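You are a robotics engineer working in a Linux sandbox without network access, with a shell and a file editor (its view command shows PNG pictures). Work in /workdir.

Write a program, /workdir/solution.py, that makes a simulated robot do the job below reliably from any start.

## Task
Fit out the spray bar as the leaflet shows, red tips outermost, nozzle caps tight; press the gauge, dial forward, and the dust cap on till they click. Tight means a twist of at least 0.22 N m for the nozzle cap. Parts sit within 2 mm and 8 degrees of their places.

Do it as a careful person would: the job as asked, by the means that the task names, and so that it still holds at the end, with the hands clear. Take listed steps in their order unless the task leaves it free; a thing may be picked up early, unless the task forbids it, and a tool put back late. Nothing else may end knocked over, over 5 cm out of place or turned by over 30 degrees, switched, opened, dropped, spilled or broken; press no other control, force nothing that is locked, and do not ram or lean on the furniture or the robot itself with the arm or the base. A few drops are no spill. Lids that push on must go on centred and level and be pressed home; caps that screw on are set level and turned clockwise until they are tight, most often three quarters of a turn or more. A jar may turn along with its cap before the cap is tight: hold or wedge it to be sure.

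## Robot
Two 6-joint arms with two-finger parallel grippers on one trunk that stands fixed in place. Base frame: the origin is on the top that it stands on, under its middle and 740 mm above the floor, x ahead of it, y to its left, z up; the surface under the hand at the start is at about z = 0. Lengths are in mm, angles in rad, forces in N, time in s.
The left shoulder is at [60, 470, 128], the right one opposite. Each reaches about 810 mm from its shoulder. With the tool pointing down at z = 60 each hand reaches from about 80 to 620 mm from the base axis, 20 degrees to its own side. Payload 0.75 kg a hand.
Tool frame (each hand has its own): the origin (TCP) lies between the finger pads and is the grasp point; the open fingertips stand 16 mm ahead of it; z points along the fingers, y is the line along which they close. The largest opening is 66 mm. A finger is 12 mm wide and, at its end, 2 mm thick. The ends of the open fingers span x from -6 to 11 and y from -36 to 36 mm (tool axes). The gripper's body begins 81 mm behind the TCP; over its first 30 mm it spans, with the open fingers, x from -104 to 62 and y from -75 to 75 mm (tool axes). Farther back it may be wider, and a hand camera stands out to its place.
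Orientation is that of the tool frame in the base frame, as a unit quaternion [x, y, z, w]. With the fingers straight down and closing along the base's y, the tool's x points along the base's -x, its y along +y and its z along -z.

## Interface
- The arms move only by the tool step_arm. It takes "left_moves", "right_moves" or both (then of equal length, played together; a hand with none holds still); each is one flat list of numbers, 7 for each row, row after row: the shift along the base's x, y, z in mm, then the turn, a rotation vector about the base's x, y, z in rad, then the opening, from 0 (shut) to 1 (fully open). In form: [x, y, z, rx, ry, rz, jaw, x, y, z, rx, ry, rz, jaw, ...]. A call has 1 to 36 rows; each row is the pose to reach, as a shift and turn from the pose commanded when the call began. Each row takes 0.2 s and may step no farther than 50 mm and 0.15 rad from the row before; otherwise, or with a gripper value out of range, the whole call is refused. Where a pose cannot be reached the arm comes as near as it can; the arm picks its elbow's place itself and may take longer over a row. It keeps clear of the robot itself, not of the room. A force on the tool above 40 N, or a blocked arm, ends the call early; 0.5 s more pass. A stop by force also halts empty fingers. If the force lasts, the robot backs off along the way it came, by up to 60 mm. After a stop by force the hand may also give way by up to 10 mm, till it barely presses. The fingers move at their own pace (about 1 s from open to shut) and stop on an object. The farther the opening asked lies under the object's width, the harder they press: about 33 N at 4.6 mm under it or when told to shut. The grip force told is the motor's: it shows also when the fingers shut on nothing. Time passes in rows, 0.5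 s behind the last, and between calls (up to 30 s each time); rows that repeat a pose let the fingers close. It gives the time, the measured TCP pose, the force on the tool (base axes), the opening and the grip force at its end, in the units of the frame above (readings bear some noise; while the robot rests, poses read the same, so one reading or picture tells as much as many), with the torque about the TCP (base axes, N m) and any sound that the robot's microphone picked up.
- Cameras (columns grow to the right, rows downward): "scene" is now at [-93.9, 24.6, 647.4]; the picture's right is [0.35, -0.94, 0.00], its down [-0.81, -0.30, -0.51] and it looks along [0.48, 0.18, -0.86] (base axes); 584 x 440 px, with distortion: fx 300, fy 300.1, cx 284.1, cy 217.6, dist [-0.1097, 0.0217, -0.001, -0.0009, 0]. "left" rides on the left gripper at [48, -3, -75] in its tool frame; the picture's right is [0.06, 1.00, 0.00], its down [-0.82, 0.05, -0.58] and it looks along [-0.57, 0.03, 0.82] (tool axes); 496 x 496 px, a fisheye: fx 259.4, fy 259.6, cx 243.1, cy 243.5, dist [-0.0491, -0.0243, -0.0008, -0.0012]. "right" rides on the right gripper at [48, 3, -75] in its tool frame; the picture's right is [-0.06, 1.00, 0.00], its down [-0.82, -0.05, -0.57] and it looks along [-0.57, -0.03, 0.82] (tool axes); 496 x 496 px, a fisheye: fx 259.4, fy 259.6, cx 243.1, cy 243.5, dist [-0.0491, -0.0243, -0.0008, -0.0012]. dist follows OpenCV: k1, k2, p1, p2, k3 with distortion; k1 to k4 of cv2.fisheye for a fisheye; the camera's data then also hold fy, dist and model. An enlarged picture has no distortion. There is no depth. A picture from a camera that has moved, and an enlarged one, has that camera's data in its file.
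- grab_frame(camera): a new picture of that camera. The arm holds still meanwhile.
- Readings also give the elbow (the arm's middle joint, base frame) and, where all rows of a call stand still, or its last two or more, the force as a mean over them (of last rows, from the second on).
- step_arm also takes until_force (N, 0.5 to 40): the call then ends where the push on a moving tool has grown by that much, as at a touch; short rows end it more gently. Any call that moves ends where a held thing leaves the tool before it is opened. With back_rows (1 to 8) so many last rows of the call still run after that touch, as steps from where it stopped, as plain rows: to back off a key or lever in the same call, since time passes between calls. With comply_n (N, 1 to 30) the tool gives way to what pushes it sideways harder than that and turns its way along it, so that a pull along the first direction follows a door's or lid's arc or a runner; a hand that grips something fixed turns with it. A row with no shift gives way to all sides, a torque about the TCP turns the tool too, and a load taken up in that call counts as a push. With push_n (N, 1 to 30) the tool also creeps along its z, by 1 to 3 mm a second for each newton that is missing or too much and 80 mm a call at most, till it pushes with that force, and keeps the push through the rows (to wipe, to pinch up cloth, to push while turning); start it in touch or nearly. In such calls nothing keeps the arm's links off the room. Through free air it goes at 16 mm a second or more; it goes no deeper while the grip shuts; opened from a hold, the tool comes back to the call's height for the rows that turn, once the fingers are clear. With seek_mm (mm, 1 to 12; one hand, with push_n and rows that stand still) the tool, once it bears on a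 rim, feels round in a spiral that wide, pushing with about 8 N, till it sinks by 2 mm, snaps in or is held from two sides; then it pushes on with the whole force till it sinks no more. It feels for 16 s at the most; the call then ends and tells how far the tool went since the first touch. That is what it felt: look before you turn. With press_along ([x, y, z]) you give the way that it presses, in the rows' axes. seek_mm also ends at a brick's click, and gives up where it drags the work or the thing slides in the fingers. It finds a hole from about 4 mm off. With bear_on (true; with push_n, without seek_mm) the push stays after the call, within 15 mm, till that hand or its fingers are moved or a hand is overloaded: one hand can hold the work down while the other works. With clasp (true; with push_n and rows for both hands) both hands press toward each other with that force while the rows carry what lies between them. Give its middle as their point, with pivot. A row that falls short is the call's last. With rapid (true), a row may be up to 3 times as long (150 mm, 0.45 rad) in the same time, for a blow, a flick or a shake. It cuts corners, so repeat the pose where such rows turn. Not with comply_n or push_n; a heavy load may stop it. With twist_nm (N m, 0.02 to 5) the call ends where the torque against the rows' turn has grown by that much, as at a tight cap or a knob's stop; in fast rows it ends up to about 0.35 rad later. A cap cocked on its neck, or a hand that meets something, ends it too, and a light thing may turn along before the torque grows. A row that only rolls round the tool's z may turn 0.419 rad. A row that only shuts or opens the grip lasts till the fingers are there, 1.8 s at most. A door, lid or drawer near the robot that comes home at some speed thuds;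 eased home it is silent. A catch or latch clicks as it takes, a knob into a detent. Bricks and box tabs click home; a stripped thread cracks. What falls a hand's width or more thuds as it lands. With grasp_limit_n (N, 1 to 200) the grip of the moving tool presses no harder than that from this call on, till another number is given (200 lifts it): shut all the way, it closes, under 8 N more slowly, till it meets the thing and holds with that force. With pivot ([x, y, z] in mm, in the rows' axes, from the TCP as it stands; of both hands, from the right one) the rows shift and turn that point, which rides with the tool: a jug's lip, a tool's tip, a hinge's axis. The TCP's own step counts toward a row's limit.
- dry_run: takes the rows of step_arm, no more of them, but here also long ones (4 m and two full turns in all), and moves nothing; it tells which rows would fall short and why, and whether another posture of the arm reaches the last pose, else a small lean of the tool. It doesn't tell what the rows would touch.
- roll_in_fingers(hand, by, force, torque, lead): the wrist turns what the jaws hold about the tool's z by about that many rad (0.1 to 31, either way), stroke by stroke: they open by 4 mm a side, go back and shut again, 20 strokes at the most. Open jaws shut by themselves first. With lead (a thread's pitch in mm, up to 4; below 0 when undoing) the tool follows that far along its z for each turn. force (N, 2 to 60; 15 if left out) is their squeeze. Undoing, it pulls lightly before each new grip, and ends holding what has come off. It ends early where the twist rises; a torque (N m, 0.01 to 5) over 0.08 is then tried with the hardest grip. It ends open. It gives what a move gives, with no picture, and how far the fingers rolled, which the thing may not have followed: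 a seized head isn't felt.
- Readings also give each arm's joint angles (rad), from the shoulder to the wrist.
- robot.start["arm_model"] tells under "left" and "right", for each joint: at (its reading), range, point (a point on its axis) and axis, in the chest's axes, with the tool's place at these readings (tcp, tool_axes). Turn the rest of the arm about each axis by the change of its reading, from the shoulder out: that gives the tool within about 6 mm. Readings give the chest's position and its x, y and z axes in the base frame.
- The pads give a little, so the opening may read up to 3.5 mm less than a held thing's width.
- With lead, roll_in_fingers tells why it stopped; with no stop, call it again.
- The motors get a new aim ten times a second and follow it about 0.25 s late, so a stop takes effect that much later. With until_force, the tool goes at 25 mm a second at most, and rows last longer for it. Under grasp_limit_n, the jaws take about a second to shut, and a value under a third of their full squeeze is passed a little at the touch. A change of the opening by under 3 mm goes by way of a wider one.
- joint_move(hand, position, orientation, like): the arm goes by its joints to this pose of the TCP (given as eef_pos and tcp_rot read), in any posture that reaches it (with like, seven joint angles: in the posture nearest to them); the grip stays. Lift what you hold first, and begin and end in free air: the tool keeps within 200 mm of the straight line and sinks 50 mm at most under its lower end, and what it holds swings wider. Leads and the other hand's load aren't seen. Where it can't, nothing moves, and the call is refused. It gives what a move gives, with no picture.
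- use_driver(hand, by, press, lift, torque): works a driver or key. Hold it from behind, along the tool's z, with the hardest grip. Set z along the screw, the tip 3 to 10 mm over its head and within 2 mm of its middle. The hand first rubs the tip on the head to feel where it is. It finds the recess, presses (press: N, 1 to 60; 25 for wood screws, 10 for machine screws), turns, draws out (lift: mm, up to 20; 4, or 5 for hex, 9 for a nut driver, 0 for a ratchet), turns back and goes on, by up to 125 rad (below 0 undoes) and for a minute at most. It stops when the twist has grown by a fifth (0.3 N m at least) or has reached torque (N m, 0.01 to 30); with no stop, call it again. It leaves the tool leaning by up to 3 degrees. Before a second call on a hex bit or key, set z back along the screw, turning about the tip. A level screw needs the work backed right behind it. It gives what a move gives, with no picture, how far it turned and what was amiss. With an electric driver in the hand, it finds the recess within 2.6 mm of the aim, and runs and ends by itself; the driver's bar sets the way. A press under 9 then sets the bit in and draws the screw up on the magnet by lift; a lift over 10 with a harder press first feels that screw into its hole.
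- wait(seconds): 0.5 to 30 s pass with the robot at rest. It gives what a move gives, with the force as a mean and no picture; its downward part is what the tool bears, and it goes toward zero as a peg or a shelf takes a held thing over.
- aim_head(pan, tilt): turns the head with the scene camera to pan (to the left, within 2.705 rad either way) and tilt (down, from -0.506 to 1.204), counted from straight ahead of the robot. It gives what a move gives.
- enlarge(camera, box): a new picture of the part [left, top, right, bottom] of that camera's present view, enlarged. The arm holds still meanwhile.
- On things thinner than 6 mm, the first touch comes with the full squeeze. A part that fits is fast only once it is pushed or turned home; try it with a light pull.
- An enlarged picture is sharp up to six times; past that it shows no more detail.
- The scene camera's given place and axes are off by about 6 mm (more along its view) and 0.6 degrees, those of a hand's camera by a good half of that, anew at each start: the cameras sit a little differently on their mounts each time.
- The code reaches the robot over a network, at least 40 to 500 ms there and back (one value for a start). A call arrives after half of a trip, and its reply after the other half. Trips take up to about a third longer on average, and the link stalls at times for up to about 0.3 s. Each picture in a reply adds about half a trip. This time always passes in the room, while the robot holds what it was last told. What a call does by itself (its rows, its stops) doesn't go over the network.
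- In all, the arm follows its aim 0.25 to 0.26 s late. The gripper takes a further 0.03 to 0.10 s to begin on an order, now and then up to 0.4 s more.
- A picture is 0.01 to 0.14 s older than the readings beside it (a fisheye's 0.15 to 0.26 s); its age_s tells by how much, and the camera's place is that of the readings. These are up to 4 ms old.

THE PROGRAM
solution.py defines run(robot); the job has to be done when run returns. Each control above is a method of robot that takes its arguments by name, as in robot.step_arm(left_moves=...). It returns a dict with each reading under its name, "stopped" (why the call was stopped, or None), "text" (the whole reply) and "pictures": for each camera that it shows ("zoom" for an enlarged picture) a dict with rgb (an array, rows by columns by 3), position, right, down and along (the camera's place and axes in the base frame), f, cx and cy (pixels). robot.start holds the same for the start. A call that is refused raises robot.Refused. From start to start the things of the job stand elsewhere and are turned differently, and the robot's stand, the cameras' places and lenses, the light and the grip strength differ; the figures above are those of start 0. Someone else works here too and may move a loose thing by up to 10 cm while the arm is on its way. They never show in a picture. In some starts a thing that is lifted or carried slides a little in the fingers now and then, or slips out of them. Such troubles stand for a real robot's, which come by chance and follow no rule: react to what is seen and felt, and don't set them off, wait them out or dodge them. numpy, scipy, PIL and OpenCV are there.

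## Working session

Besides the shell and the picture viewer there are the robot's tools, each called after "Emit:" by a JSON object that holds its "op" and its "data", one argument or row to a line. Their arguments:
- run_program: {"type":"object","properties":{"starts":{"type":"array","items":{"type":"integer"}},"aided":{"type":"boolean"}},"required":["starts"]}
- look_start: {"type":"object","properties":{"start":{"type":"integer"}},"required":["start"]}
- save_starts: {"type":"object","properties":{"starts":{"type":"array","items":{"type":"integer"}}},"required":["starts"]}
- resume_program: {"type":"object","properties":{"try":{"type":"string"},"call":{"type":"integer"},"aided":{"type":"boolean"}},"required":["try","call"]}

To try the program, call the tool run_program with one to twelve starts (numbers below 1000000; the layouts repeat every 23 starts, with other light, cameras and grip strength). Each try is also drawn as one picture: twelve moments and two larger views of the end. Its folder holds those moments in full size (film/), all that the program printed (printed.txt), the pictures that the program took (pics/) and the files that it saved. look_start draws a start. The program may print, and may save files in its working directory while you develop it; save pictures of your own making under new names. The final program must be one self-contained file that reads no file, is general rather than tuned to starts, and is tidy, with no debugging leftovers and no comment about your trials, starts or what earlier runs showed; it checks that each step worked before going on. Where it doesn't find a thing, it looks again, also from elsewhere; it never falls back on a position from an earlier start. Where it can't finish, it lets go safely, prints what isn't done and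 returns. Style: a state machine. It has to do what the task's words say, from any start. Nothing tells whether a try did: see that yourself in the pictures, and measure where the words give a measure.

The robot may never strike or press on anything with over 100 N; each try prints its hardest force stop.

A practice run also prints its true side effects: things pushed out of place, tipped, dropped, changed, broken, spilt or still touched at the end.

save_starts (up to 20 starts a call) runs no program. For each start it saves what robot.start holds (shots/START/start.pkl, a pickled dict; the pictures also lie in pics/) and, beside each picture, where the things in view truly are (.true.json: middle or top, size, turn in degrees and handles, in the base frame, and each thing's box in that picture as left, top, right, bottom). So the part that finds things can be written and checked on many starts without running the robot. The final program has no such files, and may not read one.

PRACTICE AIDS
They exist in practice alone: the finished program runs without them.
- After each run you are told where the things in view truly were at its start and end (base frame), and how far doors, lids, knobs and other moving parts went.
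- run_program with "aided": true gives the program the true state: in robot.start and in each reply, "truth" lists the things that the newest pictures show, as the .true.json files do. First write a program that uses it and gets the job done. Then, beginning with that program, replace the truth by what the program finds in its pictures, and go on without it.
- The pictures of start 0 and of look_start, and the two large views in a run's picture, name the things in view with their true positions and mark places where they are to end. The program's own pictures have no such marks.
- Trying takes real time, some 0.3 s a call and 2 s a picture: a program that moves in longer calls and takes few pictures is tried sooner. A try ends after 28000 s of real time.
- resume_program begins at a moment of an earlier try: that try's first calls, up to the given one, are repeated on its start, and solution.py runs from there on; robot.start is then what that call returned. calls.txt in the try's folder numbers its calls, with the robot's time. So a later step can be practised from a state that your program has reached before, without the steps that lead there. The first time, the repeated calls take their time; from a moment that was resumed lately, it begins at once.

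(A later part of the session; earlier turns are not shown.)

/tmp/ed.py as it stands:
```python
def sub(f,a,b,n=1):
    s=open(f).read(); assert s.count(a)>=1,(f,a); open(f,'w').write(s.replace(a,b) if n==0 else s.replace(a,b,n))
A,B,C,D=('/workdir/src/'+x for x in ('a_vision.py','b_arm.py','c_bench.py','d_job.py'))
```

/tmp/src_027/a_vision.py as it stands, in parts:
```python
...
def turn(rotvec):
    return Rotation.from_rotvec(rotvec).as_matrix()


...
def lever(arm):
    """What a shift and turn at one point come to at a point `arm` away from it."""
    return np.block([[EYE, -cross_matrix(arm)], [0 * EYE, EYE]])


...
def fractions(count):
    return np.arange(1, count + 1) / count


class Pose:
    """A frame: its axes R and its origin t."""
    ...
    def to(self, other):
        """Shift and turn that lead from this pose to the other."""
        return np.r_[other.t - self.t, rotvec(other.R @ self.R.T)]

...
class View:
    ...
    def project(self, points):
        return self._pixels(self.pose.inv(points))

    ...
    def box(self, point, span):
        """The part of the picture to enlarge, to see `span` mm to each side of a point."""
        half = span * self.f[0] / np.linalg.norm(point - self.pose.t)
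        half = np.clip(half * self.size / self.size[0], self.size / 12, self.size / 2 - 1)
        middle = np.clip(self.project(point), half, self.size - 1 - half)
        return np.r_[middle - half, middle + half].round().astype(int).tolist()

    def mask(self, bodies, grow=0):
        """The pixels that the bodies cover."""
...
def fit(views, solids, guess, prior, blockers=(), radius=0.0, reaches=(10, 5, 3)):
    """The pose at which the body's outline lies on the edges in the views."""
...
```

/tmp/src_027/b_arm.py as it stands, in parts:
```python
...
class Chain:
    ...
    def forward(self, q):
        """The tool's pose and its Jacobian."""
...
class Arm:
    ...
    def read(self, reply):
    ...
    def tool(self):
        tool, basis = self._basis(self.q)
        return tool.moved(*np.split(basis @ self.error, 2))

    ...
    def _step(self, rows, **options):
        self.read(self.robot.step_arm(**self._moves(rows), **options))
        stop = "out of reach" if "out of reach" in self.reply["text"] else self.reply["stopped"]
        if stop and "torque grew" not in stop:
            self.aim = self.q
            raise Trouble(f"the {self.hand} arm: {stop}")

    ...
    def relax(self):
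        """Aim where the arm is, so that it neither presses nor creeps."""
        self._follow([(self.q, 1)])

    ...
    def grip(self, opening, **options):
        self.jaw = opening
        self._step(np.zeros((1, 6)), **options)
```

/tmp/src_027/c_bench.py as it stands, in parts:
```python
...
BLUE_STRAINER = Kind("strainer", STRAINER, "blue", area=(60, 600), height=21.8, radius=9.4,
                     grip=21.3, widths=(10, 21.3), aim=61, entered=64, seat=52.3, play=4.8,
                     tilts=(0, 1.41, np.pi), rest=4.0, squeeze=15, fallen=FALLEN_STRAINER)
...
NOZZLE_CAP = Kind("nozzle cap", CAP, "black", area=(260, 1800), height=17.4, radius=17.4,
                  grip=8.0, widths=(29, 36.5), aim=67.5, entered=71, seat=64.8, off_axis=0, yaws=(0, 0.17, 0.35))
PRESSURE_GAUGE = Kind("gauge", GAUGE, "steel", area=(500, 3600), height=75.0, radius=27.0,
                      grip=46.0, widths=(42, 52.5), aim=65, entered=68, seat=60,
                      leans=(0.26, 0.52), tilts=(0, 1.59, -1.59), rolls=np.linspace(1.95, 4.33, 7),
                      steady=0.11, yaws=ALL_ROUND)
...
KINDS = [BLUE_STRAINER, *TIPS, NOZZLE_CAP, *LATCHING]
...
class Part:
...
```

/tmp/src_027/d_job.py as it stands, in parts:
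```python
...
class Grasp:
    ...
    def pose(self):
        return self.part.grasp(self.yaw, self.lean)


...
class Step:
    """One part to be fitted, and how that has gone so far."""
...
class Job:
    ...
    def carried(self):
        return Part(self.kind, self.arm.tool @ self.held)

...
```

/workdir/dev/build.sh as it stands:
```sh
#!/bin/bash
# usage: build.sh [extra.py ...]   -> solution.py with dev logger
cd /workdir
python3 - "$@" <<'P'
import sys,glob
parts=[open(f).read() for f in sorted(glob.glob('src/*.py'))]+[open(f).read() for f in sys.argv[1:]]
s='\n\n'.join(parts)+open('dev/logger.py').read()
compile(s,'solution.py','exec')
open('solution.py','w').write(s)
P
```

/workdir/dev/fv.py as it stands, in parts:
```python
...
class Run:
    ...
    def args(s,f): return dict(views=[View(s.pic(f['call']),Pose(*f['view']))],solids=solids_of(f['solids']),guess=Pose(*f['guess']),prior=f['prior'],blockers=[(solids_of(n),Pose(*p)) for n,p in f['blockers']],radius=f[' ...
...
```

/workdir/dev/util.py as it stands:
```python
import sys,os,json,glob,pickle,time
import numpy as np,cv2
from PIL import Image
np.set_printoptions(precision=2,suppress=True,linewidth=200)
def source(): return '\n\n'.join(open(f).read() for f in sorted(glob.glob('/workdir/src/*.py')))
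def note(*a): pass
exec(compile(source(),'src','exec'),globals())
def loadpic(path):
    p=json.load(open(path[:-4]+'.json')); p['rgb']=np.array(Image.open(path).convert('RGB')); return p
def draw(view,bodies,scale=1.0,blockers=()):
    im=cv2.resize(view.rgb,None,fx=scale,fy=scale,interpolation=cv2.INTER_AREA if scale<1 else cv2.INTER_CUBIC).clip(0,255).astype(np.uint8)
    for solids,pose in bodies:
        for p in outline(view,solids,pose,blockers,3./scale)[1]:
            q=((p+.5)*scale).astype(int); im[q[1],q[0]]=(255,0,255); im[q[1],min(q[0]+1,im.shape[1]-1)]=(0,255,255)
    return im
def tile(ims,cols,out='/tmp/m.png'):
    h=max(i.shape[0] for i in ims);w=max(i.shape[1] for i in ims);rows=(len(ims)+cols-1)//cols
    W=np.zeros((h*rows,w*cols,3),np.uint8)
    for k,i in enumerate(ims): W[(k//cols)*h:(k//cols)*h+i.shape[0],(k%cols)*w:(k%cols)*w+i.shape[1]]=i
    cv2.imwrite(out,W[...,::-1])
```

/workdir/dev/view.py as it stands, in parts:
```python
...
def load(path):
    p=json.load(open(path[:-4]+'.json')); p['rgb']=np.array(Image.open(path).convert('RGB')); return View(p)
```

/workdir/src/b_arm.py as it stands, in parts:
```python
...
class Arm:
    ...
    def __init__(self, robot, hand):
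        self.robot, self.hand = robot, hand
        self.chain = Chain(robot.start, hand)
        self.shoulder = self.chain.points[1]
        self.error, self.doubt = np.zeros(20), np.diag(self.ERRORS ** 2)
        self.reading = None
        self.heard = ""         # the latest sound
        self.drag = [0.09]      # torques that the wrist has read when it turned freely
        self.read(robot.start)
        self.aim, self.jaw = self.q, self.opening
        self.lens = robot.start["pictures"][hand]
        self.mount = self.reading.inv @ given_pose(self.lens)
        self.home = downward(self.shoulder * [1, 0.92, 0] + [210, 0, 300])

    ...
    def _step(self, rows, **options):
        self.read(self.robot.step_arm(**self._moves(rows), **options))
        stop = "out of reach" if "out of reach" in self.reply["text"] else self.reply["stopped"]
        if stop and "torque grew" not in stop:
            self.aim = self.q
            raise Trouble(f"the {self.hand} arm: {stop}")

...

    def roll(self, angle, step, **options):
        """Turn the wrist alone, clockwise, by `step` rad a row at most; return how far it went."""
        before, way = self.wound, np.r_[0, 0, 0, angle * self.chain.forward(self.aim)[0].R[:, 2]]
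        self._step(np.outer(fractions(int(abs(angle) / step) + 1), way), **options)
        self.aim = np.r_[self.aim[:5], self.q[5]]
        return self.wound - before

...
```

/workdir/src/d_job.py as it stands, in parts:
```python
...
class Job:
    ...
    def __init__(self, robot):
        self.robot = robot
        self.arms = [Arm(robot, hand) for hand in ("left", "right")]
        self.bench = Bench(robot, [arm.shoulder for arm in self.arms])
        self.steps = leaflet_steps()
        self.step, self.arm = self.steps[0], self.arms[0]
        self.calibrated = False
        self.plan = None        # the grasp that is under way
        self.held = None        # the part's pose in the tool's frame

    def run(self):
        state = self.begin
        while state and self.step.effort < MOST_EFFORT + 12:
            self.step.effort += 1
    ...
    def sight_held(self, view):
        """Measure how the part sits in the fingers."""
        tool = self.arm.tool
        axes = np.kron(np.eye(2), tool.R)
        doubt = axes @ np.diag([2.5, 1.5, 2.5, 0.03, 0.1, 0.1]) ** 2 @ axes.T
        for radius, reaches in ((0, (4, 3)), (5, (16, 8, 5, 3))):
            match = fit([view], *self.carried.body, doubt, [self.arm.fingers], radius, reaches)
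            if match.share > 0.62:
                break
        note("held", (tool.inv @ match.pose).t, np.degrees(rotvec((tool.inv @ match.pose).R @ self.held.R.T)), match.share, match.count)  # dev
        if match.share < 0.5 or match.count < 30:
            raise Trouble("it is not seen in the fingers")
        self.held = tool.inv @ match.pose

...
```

View /tmp/m.png

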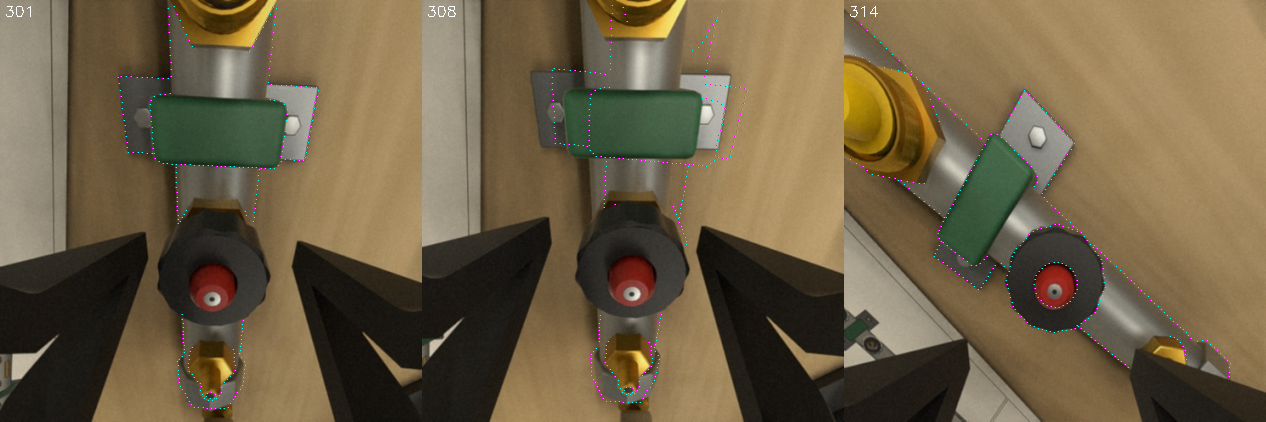

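```bash
cd /workdir && python3 - <<'P'
import pickle,numpy as np
np.set_printoptions(precision=3,suppress=True,linewidth=200)
L=pickle.load(open('/workdir/runs/027_start34/log.pkl','rb'))
for i in range(668,688):
    n,kw,r=L[i]
    if n=='step_arm': print(i,len(kw['left_moves'])//7,np.array(kw['left_moves'][-7:-1]),r['left_eef_pos'],r['left_wrist_force'],r['left_grip_force'],r['left_joint angles'])
    else: print(i,n,[(t['centre'],t['tilt']) for t in r.get('truth',[]) if 'gauge' in t['name']])
P
grep -c RETRY runs/027*/dev.txt runs/022*/dev.txt | tr '\n' ' '; grep -h -B1 RETRY runs/027*/dev.txt runs/022*/dev.txt | grep offset | cut -c1-80
```

```text
668 8 [-67.6   -46.32   82.14    0.007  -0.003  -0.473] [299.9, 324.0, 176.9] [8.7, -7.5, 2.6] 19.2 [0.646, -0.391, 0.0, 2.157, -0.154, 1.152, 0.658]
669 enlarge [([302.0, 326.0, 151.0], 4)]
670 5 [  0.166   0.834 -39.578   0.01    0.027   0.003] [298.6, 324.6, 145.8] [-0.3, -1.3, 6.4] 19.9 [0.641, -0.368, 0.0, 2.244, -0.15, 1.044, 0.665]
671 enlarge [([300.0, 327.0, 120.0], 4)]
672 5 [ -0.174  -0.103 -18.446  -0.008  -0.006   0.007] [302.3, 321.0, 134.2] [3.6, -4.1, 18.6] 18.6 [0.639, -0.358, 0.0, 2.285, -0.154, 0.958, 0.682]
673 enlarge [([304.0, 324.0, 112.0], 10)]
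674 3 [ 3.013 -2.784 15.881 -0.011 -0.008  0.009] [299.2, 324.1, 136.4] [-5.7, 6.2, -6.7] 18.2 [0.639, -0.358, 0.0, 2.272, -0.154, 1.0, 0.688]
675 5 [-4.562  1.547  5.208  0.001 -0.108 -0.013] [297.1, 323.0, 140.2] [8.4, -7.1, -0.6] 18.7 [0.698, -0.408, 0.0, 2.318, -0.25, 0.948, 0.785]
676 enlarge [([300.0, 327.0, 118.0], 9)]
677 2 [ 0.189  1.153  1.932 -0.007 -0.02  -0.007] [297.2, 324.6, 142.8] [9.4, -9.3, 2.5] 18.4 [0.7, -0.429, 0.0, 2.33, -0.26, 0.934, 0.787]
678 enlarge [([301.0, 328.0, 121.0], 8)]
679 5 [ -0.476  -0.581 -24.855   0.02    0.012  -0.002] [301.7, 322.7, 133.2] [3.7, -0.7, 20.3] 19.1 [0.705, -0.417, 0.0, 2.367, -0.298, 0.859, 0.822]
680 enlarge [([305.0, 327.0, 113.0], 11)]
681 3 [ 2.902 -2.316 14.973 -0.006 -0.008  0.001] [297.8, 323.8, 134.9] [-7.4, 6.8, -6.4] 18.9 [0.707, -0.417, 0.0, 2.353, -0.281, 0.899, 0.806]
682 4 [-3.654  1.767  4.592 -0.003 -0.074 -0.005] [295.6, 323.6, 137.4] [8.4, -7.6, 1.4] 19.1 [0.752, -0.447, 0.0, 2.382, -0.36, 0.88, 0.892]
683 2 [ 0.922  0.355  2.937 -0.003 -0.012 -0.003] [296.5, 324.0, 139.8] [8.7, -8.0, 3.3] 18.7 [0.752, -0.457, 0.0, 2.384, -0.37, 0.874, 0.892]
684 enlarge [([301.0, 329.0, 120.0], 11)]
685 5 [ -1.01   -0.622 -25.039   0.013  -0.001   0.002] [301.1, 322.4, 130.7] [4.2, 0.1, 20.0] 19.0 [0.763, -0.449, 0.0, 2.429, -0.435, 0.791, 0.96]
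686 enlarge [([305.0, 327.0, 113.0], 15)]
687 2 [ 6.552 -1.934 13.958 -0.02  -0.042 -0.008] [301.2, 322.5, 130.8] [2.1, -1.8, 0.9] 18.6 [0.763, -0.449, 0.0, 2.429, -0.44, 0.791, 0.965]
runs/027_start25/dev.txt:0 runs/027_start27/dev.txt:0 runs/027_start28/dev.txt:0 runs/027_start30/dev.txt:0 runs/027_start33/dev.txt:0 runs/027_start34/dev.txt:3 runs/027_start35/dev.txt:0 runs/027_start36/dev.txt:0 runs/027_start40/dev.txt:0 runs/027_start41/dev.txt:2 runs/027_start42/dev.txt:1 runs/022_start24/dev.txt:1 runs/022_start26/dev.txt:1 runs/022_start31/dev.txt:0 runs/022_start32/dev.txt:0 runs/022_start37/dev.txt:0 runs/022_start39/dev.txt:0  59    92 offset [-0.83 -0.03 75.68] [ 1.08  1.18 80.33]
673  1213 offset [ 0.42 -4.33 74.85] [-1.23  4.7  -0.06]
680  1222 offset [ 2.45 -2.08 75.83] [-0.73  2.57  0.01]
 67    90 offset [-1.02 -0.13 76.18] [ 0.28  1.95 11.61]
138   186 offset [ 2.53 -0.49 72.9 ] [ -3.89  -1.92 123.58]
107   133 offset [ 2.57 -0.4  74.92] [-6.37 -7.26 72.76]
181   254 offset [ 2.52  0.26 73.14] [  0.34  -4.14 -18.93]
190   242 offset [ 2.53  0.23 72.72] [  0.88  -3.87 -37.13]
```

```bash
cd /workdir && C=3 S=1 python3 dev/fv.py 027_start34 669 671 673 678 684 721 2>&1 | tail -3
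```

```text
(no output)
```

View /tmp/m.png

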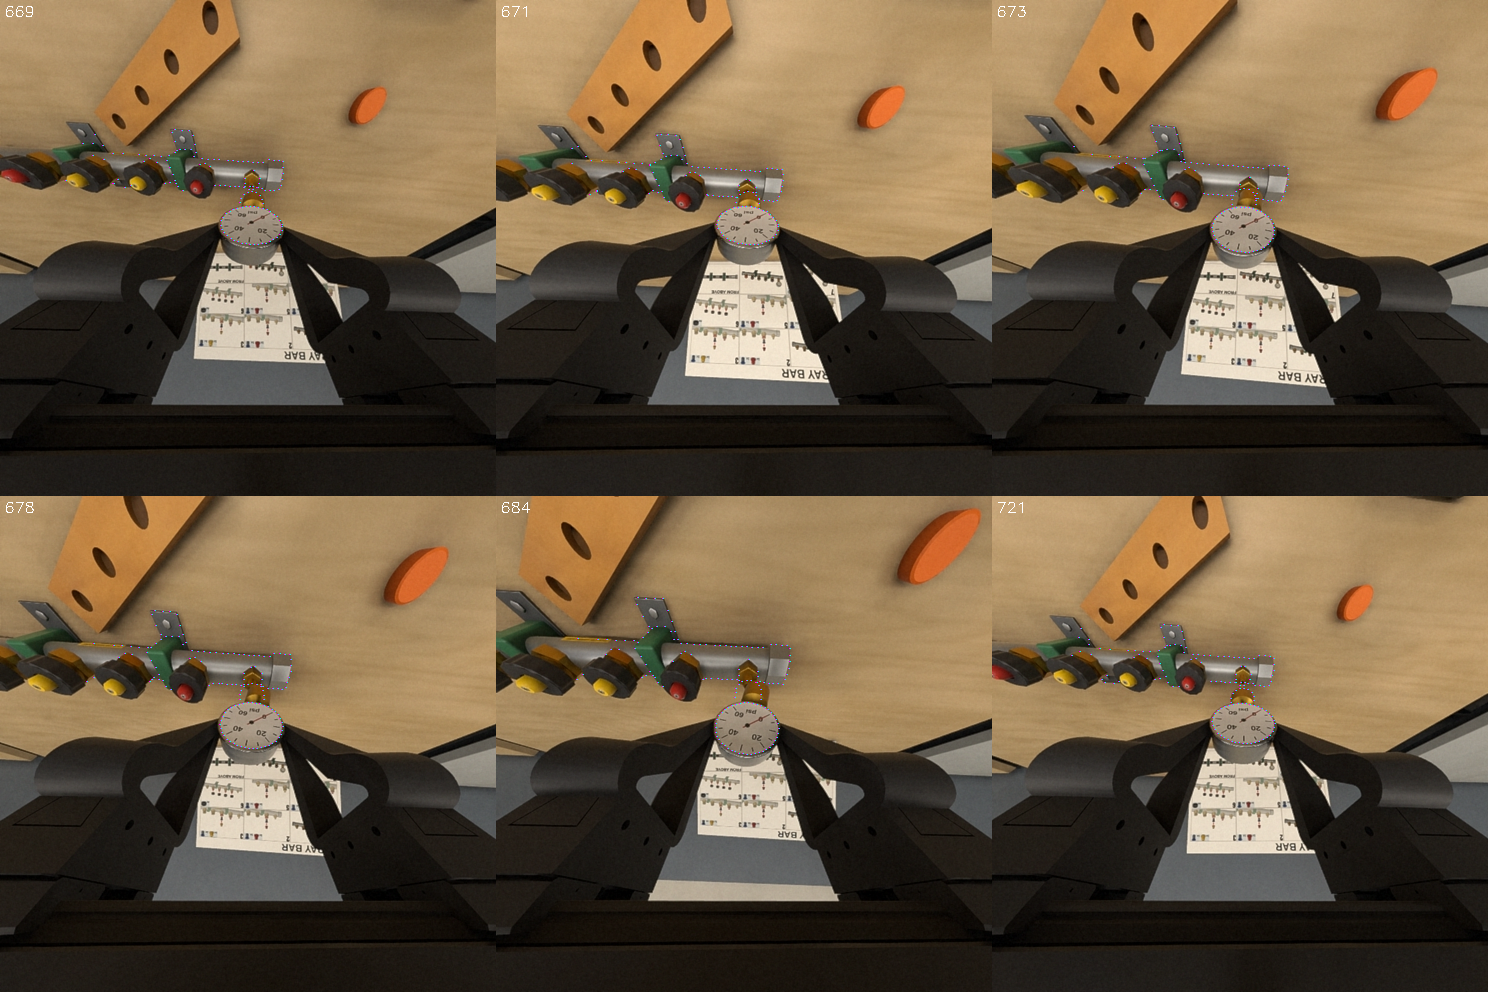

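```bash
cd /workdir && python3 - <<'P'
import pickle,numpy as np,collections,re
L=pickle.load(open('/workdir/runs/027_start34/log.pkl','rb'))
T=[l.split() for l in open('/workdir/runs/027_start34/dev.txt')]
st={};cur=None;j=0
for w in T:
    if len(w)>3 and w[2]=='STATE': st[int(w[0])]=' '.join(w[3:])
seen=collections.defaultdict(list)
for i,(n,kw,r) in enumerate(L):
    if n=='enlarge':
        p=r['pictures']['zoom']; seen[cur].append((kw['box'],round(p['f'])))
    cur=st.get(i,cur)
for k,v in seen.items(): print(k,v[0],v[-1],len(v))
P
```

```text
begin strainer ([124, 141, 373, 329], 798) ([124, 141, 373, 329], 798) 1
calibrate strainer ([134, 104, 359, 329], 456) ([121, 21, 413, 313], 163) 4
inspect strainer ([175, 72, 317, 214], 676) ([180, 64, 325, 209], 629) 4
grasp strainer ([176, 111, 320, 255], 770) ([172, 108, 326, 262], 711) 4
offer strainer ([142, 64, 350, 272], 444) ([140, 65, 353, 278], 433) 4
insert strainer ([131, 62, 365, 296], 379) ([122, 65, 374, 317], 347) 8
check strainer ([141, 30, 359, 248], 345) ([139, 33, 363, 256], 344) 4
inspect red tip ([173, 73, 314, 214], 686) ([181, 68, 326, 214], 638) 2
grasp red tip ([178, 107, 323, 252], 757) ([169, 106, 332, 268], 665) 2
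offer red tip ([141, 70, 349, 278], 454) ([143, 68, 350, 275], 453) 2
insert red tip ([125, 63, 370, 308], 358) ([117, 57, 379, 318], 316) 8
check red tip ([142, 32, 359, 249], 352) ([139, 32, 361, 253], 345) 2
inspect yellow tip ([174, 77, 319, 222], 680) ([170, 74, 316, 220], 669) 5
grasp yellow tip ([179, 111, 325, 257], 757) ([176, 114, 323, 261], 757) 5
ferry yellow tip ([124, 96, 353, 325], 437) ([124, 96, 353, 326], 437) 2
offer yellow tip ([150, 67, 351, 269], 468) ([147, 68, 351, 272], 461) 2
insert yellow tip ([125, 65, 369, 309], 363) ([123, 60, 373, 310], 343) 4
check yellow tip ([140, 32, 360, 252], 348) ([139, 32, 361, 253], 345) 2
inspect nozzle cap ([163, 70, 319, 226], 617) ([162, 67, 326, 231], 583) 8
grasp nozzle cap ([167, 119, 311, 263], 782) ([173, 117, 322, 266], 750) 8
ferry nozzle cap ([122, 105, 357, 340], 434) ([121, 103, 357, 340], 429) 4
offer nozzle cap ([150, 73, 350, 274], 481) ([141, 73, 351, 282], 454) 4
insert nozzle cap ([124, 70, 372, 318], 362) ([116, 72, 379, 335], 337) 8
screw nozzle cap ([109, 58, 381, 331], 301) ([111, 67, 388, 344], 305) 17
check nozzle cap ([147, 27, 359, 239], 341) ([137, 35, 358, 256], 356) 4
inspect gauge ([161, 62, 329, 230], 555) ([156, 66, 329, 240], 551) 3
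grasp gauge ([151, 45, 339, 233], 453) ([157, 45, 347, 235], 441) 2
offer gauge ([118, 8, 380, 271], 116) ([117, 9, 379, 271], 116) 2
insert gauge ([104, 10, 393, 298], 116) ([90, 8, 405, 324], 116) 9
ferry gauge ([132, 77, 365, 309], 404) ([132, 77, 365, 309], 404) 1
check gauge ([133, 93, 356, 316], 449) ([133, 93, 356, 316], 449) 1
inspect dust cap ([181, 68, 314, 202], 695) ([173, 71, 315, 213], 675) 2
grasp dust cap ([172, 111, 318, 257], 759) ([161, 123, 314, 276], 737) 2
ferry dust cap ([127, 91, 369, 332], 402) ([127, 91, 369, 332], 402) 1
offer dust cap ([147, 76, 339, 268], 510) ([147, 76, 339, 268], 510) 1
insert dust cap ([115, 73, 363, 321], 366) ([104, 72, 374, 341], 324) 2
check dust cap ([127, 37, 347, 257], 362) ([127, 37, 347, 257], 362) 1
```

```bash
cd /workdir && python3 - <<'P'
import pickle,numpy as np,glob
rows=[]
for d in sorted(glob.glob('runs/027*')+glob.glob('runs/022*')):
    L=pickle.load(open(d+'/log.pkl','rb')); g=[]
    for i,(n,kw,r) in enumerate(L):
        if n=='enlarge' and kw['camera']!='scene':
            c=L[0][2]['pictures'][kw['camera']]; b=np.array(kw['box']).reshape(2,2); m=b.mean(0); h=(b[1]-b[0])/2
            rad=np.linalg.norm(np.abs(m-[c['cx'],c['cy']])+h)/c['f']; f=r['pictures']['zoom']['f']
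            rows.append((rad,f/(248/np.tan(h[0]/c['f'])))); 
            if f<290: g.append(round(f))
    print(d[5:],g)
rows=np.array(rows)
for lo in np.arange(.6,1.25,.05):
    s=rows[(rows[:,0]>=lo)&(rows[:,0]<lo+.05),1]
    if len(s): print('%.2f'%lo,len(s),s.min().round(2),np.median(s).round(2))
P
```

```text
022_start24 [116, 116, 273, 266, 116, 116, 116, 261, 283]
022_start26 [116, 116, 275, 116, 116, 116]
022_start31 [116, 116, 276, 247, 116, 116, 116, 271]
022_start32 [116, 116, 286, 116, 116, 116]
022_start37 [116, 116, 158, 116, 116]
022_start39 [116, 175, 254, 283, 290, 116, 116, 116]
027_start25 [116, 116, 269, 245, 274, 228, 274, 270, 280, 116, 116, 116]
027_start27 [116, 116, 278, 255, 279, 276, 289, 116, 116, 116]
027_start28 [116, 116, 259, 247, 246, 286, 116, 116, 116, 281]
027_start30 [116, 116, 275, 232, 152, 273, 228, 271]
027_start33 [116, 116, 274, 251, 279, 276, 281, 227, 274, 280, 279, 116, 116, 116]
027_start34 [116, 163, 283, 272, 248, 282, 116, 116, 116, 116, 116, 116, 116, 116, 116, 116, 116]
027_start35 [116, 116, 116, 116, 116, 269]
027_start36 [116, 116, 241, 286, 270, 241, 288, 269, 277, 166, 258, 268, 162, 290, 280, 269, 116, 116, 116]
027_start40 [162, 166, 271, 247, 243, 268, 116, 116, 116]
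027_start41 [245, 171, 158, 116, 116]
027_start42 [116, 116, 281, 247, 116, 116, 116]
0.60 85 0.85 0.87
0.65 89 0.77 0.81
0.70 271 0.73 0.78
0.75 357 0.71 0.78
0.80 389 0.69 0.76
0.85 345 0.65 0.72
0.90 168 0.59 0.65
0.95 86 0.54 0.59
1.00 22 0.25 0.29
1.05 36 0.26 0.29
1.10 29 0.28 0.31
1.15 6 0.29 0.32
```

```bash
cd /workdir && python3 - <<'P'
exec(open('/tmp/ed.py').read())
sub(A,'''        middle = np.clip(self.project(point), half, self.size - 1 - half)
''','''        middle = np.clip(self.project(point), half, self.size - 1 - half)
        while self.lens == "fisheye" and np.hypot(*np.abs(middle - self.centre) + half) > 0.93 * self.f[0]:
            middle, half = 0.98 * middle + 0.02 * self.centre, 0.99 * half      # keep within its round image
''')
sub(B,'''        self.aim, self.jaw = self.q, self.opening
''','''        self.aim, self.jaw = self.q, self.opening
        self.axis = self.reading.R[:, 2]    # the tool's z as it is commanded; the arm sags from that
''')
sub(B,'''        if stop and "torque grew" not in stop:
''','''        self.axis = self.reading.R[:, 2] if stop else turn(rows[-1][3:]) @ self.axis
        if stop and "torque grew" not in stop:
''')
sub(B,'''    def roll(self, angle, step, **options):
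        """Turn the wrist alone, clockwise, by `step` rad a row at most; return how far it went."""
        before, way = self.wound, np.r_[0, 0, 0, angle * self.chain.forward(self.aim)[0].R[:, 2]]
        self._step(np.outer(fractions(int(abs(angle) / step) + 1), way), **options)
''','''    def roll(self, angle, step, rests=0, **options):
        """Turn the wrist alone, clockwise, by `step` rad a row at most; return how far it went."""
        before, shares = self.wound, np.r_[fractions(int(abs(angle) / step) + 1), np.ones(rests)]
        self._step(np.outer(shares, np.r_[0, 0, 0, angle * self.axis]), **options)
''')
sub(D,'''        self.held = None
        arm.grip(self.kind.opening)
        arm.roll(wound - arm.wound, 0.4)
''','''        self.held = None
        arm.relax()
        arm.grip(self.kind.opening)
        arm.roll(wound - arm.wound, 0.4, rests=3)
''')
sub(D,'''        tool = self.arm.tool
        axes = np.kron(np.eye(2), tool.R)
        doubt = axes @ np.diag([2.5, 1.5, 2.5, 0.03, 0.1, 0.1]) ** 2 @ axes.T
        for radius, reaches in ((0, (4, 3)), (5, (16, 8, 5, 3))):
            match = fit([view], *self.carried.body, doubt, [self.arm.fingers], radius, reaches)
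''','''        tool, part = self.arm.tool, self.carried
        roll = 0.1 if self.kind is PRESSURE_GAUGE else 0.03     # its round case can roll between the pads
        slips = lever(part.pose.t - part.hold) @ np.kron(np.eye(2), tool.R) * [2.5, 1.5, 2.5, roll, 0.1, 0.1]
        for radius, reaches in ((0, (4, 3)), (5, (16, 8, 5, 3))):
            match = fit([view], *part.body, slips @ slips.T, [self.arm.fingers], radius, reaches)
''')
P
cat > dev/an43.py <<'P'
# held fits: old prior against the prior about the pads
from fv import *
import collections
res=collections.defaultdict(list)
for d in sys.argv[1:]:
    R=Run(d)
    for f in R.F:
        if f['reaches']!=(4,3) or not isinstance(f['solids'],str) or f['solids']=='FALLEN': continue
        kind=[k for k in KINDS if k.name==f['solids']][0]; a=R.args(f); tool=a['blockers'][0][1]; part=Part(kind,a['guess'])
        roll=0.1 if kind is PRESSURE_GAUGE else .03
        s=lever(part.pose.t-part.hold)@np.kron(np.eye(2),tool.R)*[2.5,1.5,2.5,roll,.1,.1]
        m=fit(**dict(a,prior=s@s.T)); old=Pose(*f['pose']); w=old.to(m.pose)
        res[kind.name].append((np.linalg.norm(w[:3]),np.degrees(np.linalg.norm(w[3:])),m.share-f['share']))
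        if kind is PRESSURE_GAUGE and '34' in d: print(f['call'],w[:3],np.degrees(w[3:]),'%.2f %.2f'%(f['share'],m.share),'lean %.1f'%np.degrees(m.pose.lean),[t['tilt'] for t in R.L[f['call']][2]['truth'] if 'gauge' in t['name']])
for k,v in res.items(): print(k,len(v),np.percentile(v,[50,100],axis=0).ravel(),np.min(v,0)[2].round(2))
P
cd dev && python3 an43.py 027_start34 027_start25 027_start41 027_start42
```

```text
669 [-0.13  2.9  -0.3 ] [3.33 0.43 0.02] 0.89 0.98 lean 3.6 [4]
671 [-0.05  0.51 -0.02] [ 0.61  0.06 -0.  ] 0.89 0.89 lean 1.0 [4]
673 [-5.32  0.04  2.6 ] [ 0.13  5.78 -0.18] 0.46 0.80 lean 6.7 [10]
676 [-0.26  0.4  -0.15] [ 0.44  0.37 -0.03] 0.81 0.83 lean 1.7 [9]
678 [-0.07 -2.91 -0.  ] [-3.32  0.14 -0.29] 0.79 0.81 lean 3.7 [8]
680 [-1.29 -0.02 -0.34] [-0.12  1.71 -0.1 ] 0.65 0.67 lean 4.4 [11]
684 [-0.34  0.55 -0.13] [0.59 0.47 0.13] 0.64 0.65 lean 1.7 [11]
686 [-3.89 -0.58  0.69] [-0.76  4.34 -1.  ] 0.48 0.54 lean 4.5 [15]
691 [-2.59  0.57  0.49] [0.54 2.92 0.05] 0.46 0.48 lean 9.4 [16]
721 [ 0.03 -0.15 -0.13] [-0.23  0.08 -0.04] 1.00 1.00 lean 0.7 [1]
724 [ 0.01 -0.17 -0.01] [-0.2  -0.   -0.07] 0.90 0.90 lean 0.9 [1]
726 [-0.08 -1.12 -0.07] [-1.29  0.14 -0.01] 0.86 0.90 lean 1.8 [1]
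strainer 48 [0.05 0.08 0.   0.22 0.68 0.01] -0.04
red tip 33 [0.01 0.03 0.   0.15 0.46 0.02] 0.0
yellow tip 33 [0.02 0.04 0.   0.53 1.85 0.13] -0.04
nozzle cap 64 [0.   0.   0.   0.01 0.04 0.  ] -0.01
gauge 21 [0.51 0.61 0.   5.92 5.78 0.34] -0.02
dust cap 17 [0.   0.02 0.   0.25 0.72 0.01] -0.02
```

```bash
cd /workdir && cat > dev/x9.py <<'P'
def leaflet_steps():
    return [Step(k, y) for y in (108, -108) for k in (BLUE_STRAINER, RED_TIP)] + [Step(NOZZLE_CAP, 108), Step(NOZZLE_CAP, -108), Step(PRESSURE_GAUGE, 176)]
P
dev/build.sh dev/x9.py
```

```text
(no output)
```

Emit:
{"op": "run_program", "data": {
  "starts": [30,34,35,25],
  "aided": true
}}

```text
start 30: the program ran to its end; ended at 633 s after 333 calls; force stops 0; side effects: none; picture: runs/028_start30/film.png
truly, at the start (base frame, mm): blue strainer middle [55.0, 310.0, 16.0], turned -74.0 degrees; blue strainer middle [68.0, 262.0, 16.0], turned -74.0 degrees; blue strainer middle [82.0, 214.0, 16.0], turned -74.0 degrees; blue strainer middle [96.0, 166.0, 16.0], turned -74.0 degrees; red cone tip middle [209.0, 139.0, 10.0], turned -93.0 degrees; yellow cone tip middle [135.0, -5.0, 10.0], turned -89.0 degrees; yellow cone tip middle [248.0, 25.0, 10.0], turned -59.0 degrees; red cone tip middle [198.0, 48.0, 10.0], turned -110.0 degrees; nozzle cap middle [265.0, -57.0, 9.0], turned -98.0 degrees; nozzle cap middle [215.0, -153.0, 9.0], turned -75.0 degrees; nozzle cap middle [344.0, -165.0, 9.0], turned -86.0 degrees; nozzle cap middle [260.0, -241.0, 9.0], turned -82.0 degrees; pressure gauge middle [254.0, 377.0, 38.0], turned -87.0 degrees; orange dust cap middle [221.0, 488.0, 9.0], turned -75.0 degrees; leaflet middle [446.0, 411.0, 133.0], turned -89.0 degrees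; strainer rack middle [75.0, 238.0, 7.0], turned -74.0 degrees
truly, at the end (base frame, mm): blue strainer middle [82.0, 214.0, 16.0], turned -74.0 degrees; blue strainer middle [96.0, 166.0, 16.0], turned -74.0 degrees; red cone tip middle [300.0, 42.0, 83.0], turned -34.0 degrees; yellow cone tip middle [135.0, -5.0, 10.0], turned -89.0 degrees; yellow cone tip middle [248.0, 25.0, 10.0], turned -59.0 degrees; red cone tip middle [300.0, 258.0, 83.0], turned -49.0 degrees; nozzle cap middle [265.0, -57.0, 9.0], turned -98.0 degrees; nozzle cap middle [215.0, -153.0, 9.0], turned -75.0 degrees; nozzle cap middle [300.0, 258.0, 74.0], turned 28.0 degrees; nozzle cap middle [300.0, 42.0, 74.0], turned 24.0 degrees; pressure gauge middle [300.0, 326.0, 98.0], turned -90.0 degrees; orange dust cap middle [221.0, 488.0, 9.0], turned -75.0 degrees; leaflet middle [446.0, 411.0, 133.0], turned -89.0 degrees; strainer rack middle [75.0, 238.0, 7.0], turned -74.0 degrees

start 34: the program ran to its end; ended at 630 s after 350 calls; force stops 0; side effects: none; picture: runs/028_start34/film.png
truly, at the start (base frame, mm): blue strainer middle [184.0, 281.0, 16.0], turned -63.0 degrees; blue strainer middle [207.0, 237.0, 16.0], turned -63.0 degrees; blue strainer middle [230.0, 192.0, 16.0], turned -63.0 degrees; blue strainer middle [252.0, 148.0, 16.0], turned -63.0 degrees; red cone tip middle [123.0, 114.0, 10.0], turned -53.0 degrees; yellow cone tip middle [210.0, -33.0, 10.0], turned -96.0 degrees; yellow cone tip middle [172.0, -75.0, 10.0], turned -78.0 degrees; red cone tip middle [251.0, -4.0, 10.0], turned -58.0 degrees; nozzle cap middle [76.0, -154.0, 9.0], turned -68.0 degrees; nozzle cap middle [360.0, -74.0, 9.0], turned -100.0 degrees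; nozzle cap middle [296.0, -97.0, 9.0], turned -111.0 degrees; nozzle cap middle [295.0, -256.0, 9.0], turned -96.0 degrees; pressure gauge middle [365.0, 374.0, 38.0], turned -63.0 degrees; orange dust cap middle [226.0, 462.0, 9.0], turned -53.0 degrees; leaflet middle [623.0, 395.0, 133.0], turned -85.0 degrees; strainer rack middle [218.0, 214.0, 7.0], turned -63.0 degrees
truly, at the end (base frame, mm): blue strainer middle [300.0, 42.0, 63.0], turned -15.0 degrees; blue strainer middle [300.0, 258.0, 63.0], turned 2.0 degrees; blue strainer middle [229.0, 193.0, 16.0], turned -63.0 degrees; blue strainer middle [252.0, 148.0, 16.0], turned -63.0 degrees; red cone tip middle [300.0, 258.0, 83.0], turned 17.0 degrees; yellow cone tip middle [210.0, -33.0, 10.0], turned -96.0 degrees; yellow cone tip middle [172.0, -75.0, 10.0], turned -78.0 degrees; red cone tip middle [299.0, 42.0, 83.0], turned -58.0 degrees; nozzle cap middle [300.0, 258.0, 74.0], turned -22.0 degrees; nozzle cap middle [360.0, -74.0, 9.0], turned -100.0 degrees; nozzle cap middle [296.0, -97.0, 9.0], turned -111.0 degrees; nozzle cap middle [300.0, 42.0, 74.0], turned -12.0 degrees; pressure gauge middle [300.0, 326.0, 98.0], turned -90.0 degrees; orange dust cap middle [226.0, 462.0, 9.0], turned -53.0 degrees; strainer rack middle [218.0, 215.0, 7.0], turned -63.0 degrees; leaflet middle [623.0, 395.0, 133.0], turned -85.0 degrees
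red tip: it is not in the fingers

start 35: the program ran to its end; ended at 523 s after 359 calls; force stops 0; side effects: none; picture: runs/028_start35/film.png
truly, at the start (base frame, mm): blue strainer middle [146.0, 280.0, 16.0], turned -92.0 degrees; blue strainer middle [144.0, 230.0, 16.0], turned -92.0 degrees; blue strainer middle [143.0, 180.0, 16.0], turned -92.0 degrees; blue strainer middle [141.0, 130.0, 16.0], turned -92.0 degrees; red cone tip middle [253.0, 160.0, 10.0], turned -90.0 degrees; yellow cone tip middle [133.0, -50.0, 10.0], turned -112.0 degrees; yellow cone tip middle [107.0, 38.0, 10.0], turned -67.0 degrees; red cone tip middle [248.0, 10.0, 10.0], turned -118.0 degrees; nozzle cap middle [87.0, -154.0, 9.0], turned -83.0 degrees; nozzle cap middle [347.0, -6.0, 9.0], turned -65.0 degrees; nozzle cap middle [418.0, -123.0, 9.0], turned -66.0 degrees; nozzle cap middle [352.0, -96.0, 9.0], turned -69.0 degrees; pressure gauge middle [294.0, 425.0, 38.0], turned -92.0 degrees; orange dust cap middle [135.0, 346.0, 9.0], turned -65.0 degrees; leaflet middle [495.0, 330.0, 133.0], turned -105.0 degrees; strainer rack middle [143.0, 205.0, 7.0], turned -92.0 degrees
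truly, at the end (base frame, mm): blue strainer middle [146.0, 280.0, 16.0], turned -92.0 degrees; blue strainer middle [144.0, 230.0, 16.0], turned -92.0 degrees; blue strainer middle [300.0, 42.0, 63.0], turned -18.0 degrees; blue strainer middle [300.0, 258.0, 63.0], turned -15.0 degrees; red cone tip middle [300.0, 43.0, 83.0], turned 90.0 degrees; yellow cone tip middle [133.0, -50.0, 10.0], turned -112.0 degrees; yellow cone tip middle [107.0, 38.0, 10.0], turned -67.0 degrees; red cone tip middle [299.0, 258.0, 83.0], turned -50.0 degrees; nozzle cap middle [300.0, 42.0, 74.0], turned 5.0 degrees; nozzle cap middle [347.0, -6.0, 9.0], turned -65.0 degrees; nozzle cap middle [300.0, 258.0, 74.0], turned 49.0 degrees; nozzle cap middle [352.0, -96.0, 9.0], turned -69.0 degrees; pressure gauge middle [300.0, 326.0, 98.0], turned -91.0 degrees; orange dust cap middle [135.0, 346.0, 9.0], turned -65.0 degrees; leaflet middle [495.0, 330.0, 133.0], turned -105.0 degrees; strainer rack middle [143.0, 205.0, 7.0], turned -92.0 degrees
red tip: it is not where it seemed to be

start 25: the program ran to its end; ended at 508 s after 332 calls; force stops 0; side effects: none; picture: runs/028_start25/film.png
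truly, at the start (base frame, mm): blue strainer middle [187.0, 381.0, 16.0], turned -118.0 degrees; blue strainer middle [163.0, 337.0, 16.0], turned -118.0 degrees; blue strainer middle [139.0, 293.0, 16.0], turned -118.0 degrees; blue strainer middle [115.0, 249.0, 16.0], turned -118.0 degrees; red cone tip middle [122.0, 166.0, 10.0], turned -98.0 degrees; yellow cone tip middle [216.0, -36.0, 10.0], turned -61.0 degrees; yellow cone tip middle [280.0, -90.0, 10.0], turned -68.0 degrees; red cone tip middle [173.0, 56.0, 10.0], turned -114.0 degrees; nozzle cap middle [106.0, -175.0, 9.0], turned -55.0 degrees; nozzle cap middle [134.0, -42.0, 9.0], turned -54.0 degrees; nozzle cap middle [451.0, -50.0, 9.0], turned -122.0 degrees; nozzle cap middle [384.0, -238.0, 9.0], turned -116.0 degrees; pressure gauge middle [286.0, 449.0, 38.0], turned -100.0 degrees; orange dust cap middle [216.0, 509.0, 9.0], turned -124.0 degrees; leaflet middle [489.0, 373.0, 133.0], turned -102.0 degrees; strainer rack middle [151.0, 315.0, 7.0], turned -118.0 degrees
truly, at the end (base frame, mm): blue strainer middle [187.0, 381.0, 16.0], turned -118.0 degrees; blue strainer middle [163.0, 337.0, 16.0], turned -118.0 degrees; blue strainer middle [300.0, 42.0, 63.0], turned -57.0 degrees; red cone tip middle [300.0, 42.0, 83.0], turned -24.0 degrees; yellow cone tip middle [216.0, -36.0, 10.0], turned -61.0 degrees; yellow cone tip middle [280.0, -90.0, 10.0], turned -68.0 degrees; red cone tip middle [300.0, 258.0, 83.0], turned -40.0 degrees; nozzle cap middle [300.0, 42.0, 74.0], turned -76.0 degrees; nozzle cap middle [300.0, 258.0, 74.0], turned 1.0 degrees; nozzle cap middle [451.0, -50.0, 9.0], turned -122.0 degrees; nozzle cap middle [384.0, -238.0, 9.0], turned -116.0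 degrees; pressure gauge middle [300.0, 326.0, 98.0], turned -90.0 degrees; orange dust cap middle [216.0, 509.0, 9.0], turned -124.0 degrees; leaflet middle [489.0, 373.0, 133.0], turned -102.0 degrees; strainer rack middle [151.0, 315.0, 7.0], turned -118.0 degrees
nozzle cap: it is not where it seemed to be
```

```bash
cd /workdir && python3 dev/an42.py runs/028_start*; python3 dev/an40.py runs/028_start* | cut -c1-150; for s in 30 34 35 25; do sed -n '/STATE offer gauge/,$p' runs/028_start$s/dev.txt | grep "held\|offset\|pressed\|check \[\| bar " | cut -c1-90 | head -12 | grep -v " bar "; done; grep -h -A1 "fingers \[" runs/028*/dev.txt | grep -c bar; for s in 30 34 35 25; do grep -m4 " bar " runs/028_start$s/dev.txt | awk '{printf "%s/%s ", $(NF-1), $NF}'; echo; done; grep -B12 -A22 "TROUBLE it is not in the fingers" runs/028_start34/dev.txt | grep -v leaflet | cut -c1-120
```

```text
64 corr pred/seen tilt -0.022258418378734122
shut
[[ 0.     0.     0.01  -1.8    0.141]
 [ 0.     0.     0.013 -1.49   0.275]
 [ 0.     0.     0.019 -0.8    1.178]
 [ 0.     0.     0.032 -0.255  2.827]
 [ 0.     0.     0.04   0.     3.64 ]]
open
[[ 0.     0.     0.01  -6.8    0.224]
 [ 0.     0.     0.01  -6.245  0.376]
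 [ 0.     0.     0.017 -2.5    1.281]
 [ 0.     0.     0.02  -0.275  2.627]
 [ 0.     0.     0.021  0.5    3.302]]
028_start25 l grip 24 open 32.9 tw [0.4, 0.44] dJ [0.003, 0.047] slip -3 end 1.0
028_start25 l grip 24 open 32.9 tw [0.21, 0.25, 0.34, 0.39, 0.43] dJ [0.012, 0.046, 0.047, 0.045, 0.051] slip 1 end -76.0
028_start30 l grip 33 open 32.6 tw [0.22, 0.27, 0.32, 0.39, 0.42] dJ [0.013, 0.048, 0.042, 0.056, 0.04] slip 14 end 28.0
028_start30 l grip 33 open 32.6 tw [0.16, 0.25, 0.26, 0.39, 0.39, 0.43] dJ [0.013, 0.046, 0.049, 0.047, 0.045, 0.049] slip 8 end 24.0
028_start34 l grip 20 open 32.4 tw [0.22, 0.25, 0.34, 0.4, 0.44] dJ [0.003, 0.047, 0.051, 0.044, 0.045] slip 19 end -22.0
028_start34 l grip 20 open 32.8 tw [0.16, 0.27, 0.3, 0.4, 0.41] dJ [0.01, 0.044, 0.05, 0.04, 0.058] slip 10 end -12.0
028_start35 l grip 24 open 34.0 tw [0.17, 0.14, 0.1, -0.04, 0.17, 0.23, 0.31, 0.38, 0.39, 0.45] dJ [0.018, 0.044, 0.054, 0.063, 0.036, 0.044, 0.049, 0
028_start35 l grip 24 open 33.6 tw [0.32, 0.4, 0.33, 0.29, 0.23, 0.21, 0.17, 0.17, 0.01, 0.16, 0.28] dJ [0.007, 0.044, 0.054, 0.052, 0.053, 0.056, 0.0
320   612 held [14.7  -1.09 58.87] [ 0.91 -0.05 -0.5 ] 0.92 117
320   612 offset [  1.97  -2.27 112.84] [-0.75 -0.25  0.03]
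324   618 held [14.71 -1.14 58.88] [0.02 0.   0.02] 0.78 90
324   618 offset [-0.33  0.83 81.6 ] [ 0.26  0.17 -0.09]
326   620 held [14.73 -1.19 58.92] [0.04 0.02 0.01] 0.82 91
326   620 offset [-0.73  0.22 63.52] [0.09 0.34 0.12]
327   624 pressed 8 snap [-0.15 -0.2  59.49]
332   630 check [-0.35  0.01 -0.52] [ 0.12 -0.22] 0.82 100
338   611 held [14.3   0.67 56.42] [-0.25  0.48 -0.17] 0.98 136
338   611 offset [  0.57  -0.04 117.53] [-0.06  0.7   0.  ]
341   615 held [14.28  0.63 56.44] [ 0.04 -0.01 -0.  ] 0.85 106
341   615 offset [ 0.67  0.08 82.94] [ 0.05 -0.17  0.02]
343   617 held [14.47  0.56 56.4 ] [ 0.05  0.19 -0.05] 0.91 109
343   617 offset [-0.4  -0.53 64.86] [-0.12 -0.08  0.02]
344   620 pressed 8 snap [ 0.65 -0.51 58.87]
349   627 check [-0.29 -0.08 -0.22] [ 0.16 -0.08] 0.78 91
347   509 held [14.01  0.12 57.71] [-0.1   0.3   0.28] 0.92 117
347   509 offset [  0.91   0.82 113.26] [ 0.43  0.45 -0.3 ]
350   512 held [13.99  0.01 57.72] [ 0.09 -0.01 -0.06] 0.83 96
350   512 offset [ 0.04  0.05 81.58] [ 0.25 -0.11  0.12]
352   513 held [14.04 -0.09 57.71] [ 0.1   0.06 -0.05] 0.89 101
352   513 offset [ 0.04 -0.14 64.22] [ 0.21 -0.09 -0.6 ]
353   516 pressed 8 snap [ 0.54  0.13 59.31]
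358   521 check [-0.21 -0.02 -0.25] [ 0.08 -0.79] 0.79 92
320   492 held [14.93 -2.52 55.96] [ 2.83  1.14 -0.52] 0.98 134
320   492 offset [  0.3   -2.55 113.13] [-2.26  1.38 -0.44]
323   496 held [14.95 -2.66 55.98] [ 0.14  0.03 -0.05] 0.83 105
323   496 offset [ 0.35  0.26 82.81] [0.33 0.37 0.04]
325   498 held [14.92 -2.8  55.97] [ 0.14 -0.06 -0.05] 0.85 102
325   498 offset [-0.74  0.08 63.17] [-0.08  0.46 -0.09]
326   500 pressed 8 snap [-0.12 -0.54 59.29]
331   506 check [-0.28 -0.07 -0.22] [0.24 0.  ] 0.80 91
8
0.80/296 0.74/239 0.77/271 0.72/209 
0.78/287 0.77/247 0.79/256 0.73/210 
0.81/302 0.76/255 0.74/252 0.70/190 
0.78/290 0.72/238 0.75/272 0.72/209 
100   150 STATE withdraw strainer
101   155 STATE survey red tip
102   155 STATE choose red tip
103   155 STATE inspect red tip
103   155 plan left [237.05  -9.58   0.  ] 17.64 0.00 -165.00
106   164 part [241.63 -11.    -0.96] [ 4.59 -1.42 -0.96] [ 0.24 -1.66] 1.00 56
107   164 replan left 16.41 0.00 180.00
107   164 STATE grasp red tip
109   168 part [238.89 -10.63  -3.82] [-2.74  0.37 -2.86] [ 1.38 -1.11] 0.78 83
113   174 grasp miss [-0.35 -0.88  1.78 -0.    0.    0.  ]
114   176 opening 18.00
114   176 TROUBLE it is not in the fingers
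114   176 STATE recover red tip
118   181 STATE withdraw red tip
120   189 STATE survey red tip
121   189 STATE choose red tip
122   189 STATE inspect red tip
122   189 plan left [237.05  -9.58   0.  ] -3.97 0.00 -0.00
124   195 part [242.85 -10.71  -0.49] [ 5.8  -1.13 -0.49] [ 0.24 -4.25] 1.00 50
125   195 replan left -8.39 0.00 -0.00
125   195 STATE grasp red tip
127   199 part [242.29 -10.55   0.51] [-0.56  0.16  0.99] [ 0.23 -5.09] 0.87 97
131   205 grasp miss [ 0.02  1.09 -0.87  0.   -0.   -0.  ]
132   207 opening 12.00
133   209 STATE offer red tip
135   211 held [ 1.07  0.1  25.22] [ 0.04 -0.04  0.13] 0.93 55
135   211 bar [ 0.42 -0.27  0.13] [-0.1  -0.05  0.07] 0.69 286
135   211 offset [  2.95  -3.64 127.95] [-0.22 -0.11 -5.36]
135   211 STATE insert red tip
139   216 held [ 1.27  0.04 24.97] [ 0.1   0.07 -0.46] 1.00 50
139   216 bar [-0.06  0.25 -0.11] [ 0.03  0.12 -0.06] 0.68 231
139   216 offset [-0.28 -0.98 84.15] [-0.5   0.09 -4.86]
141   219 held [ 0.88  0.15 25.27] [-0.32 -0.42  0.23] 0.98 45
```

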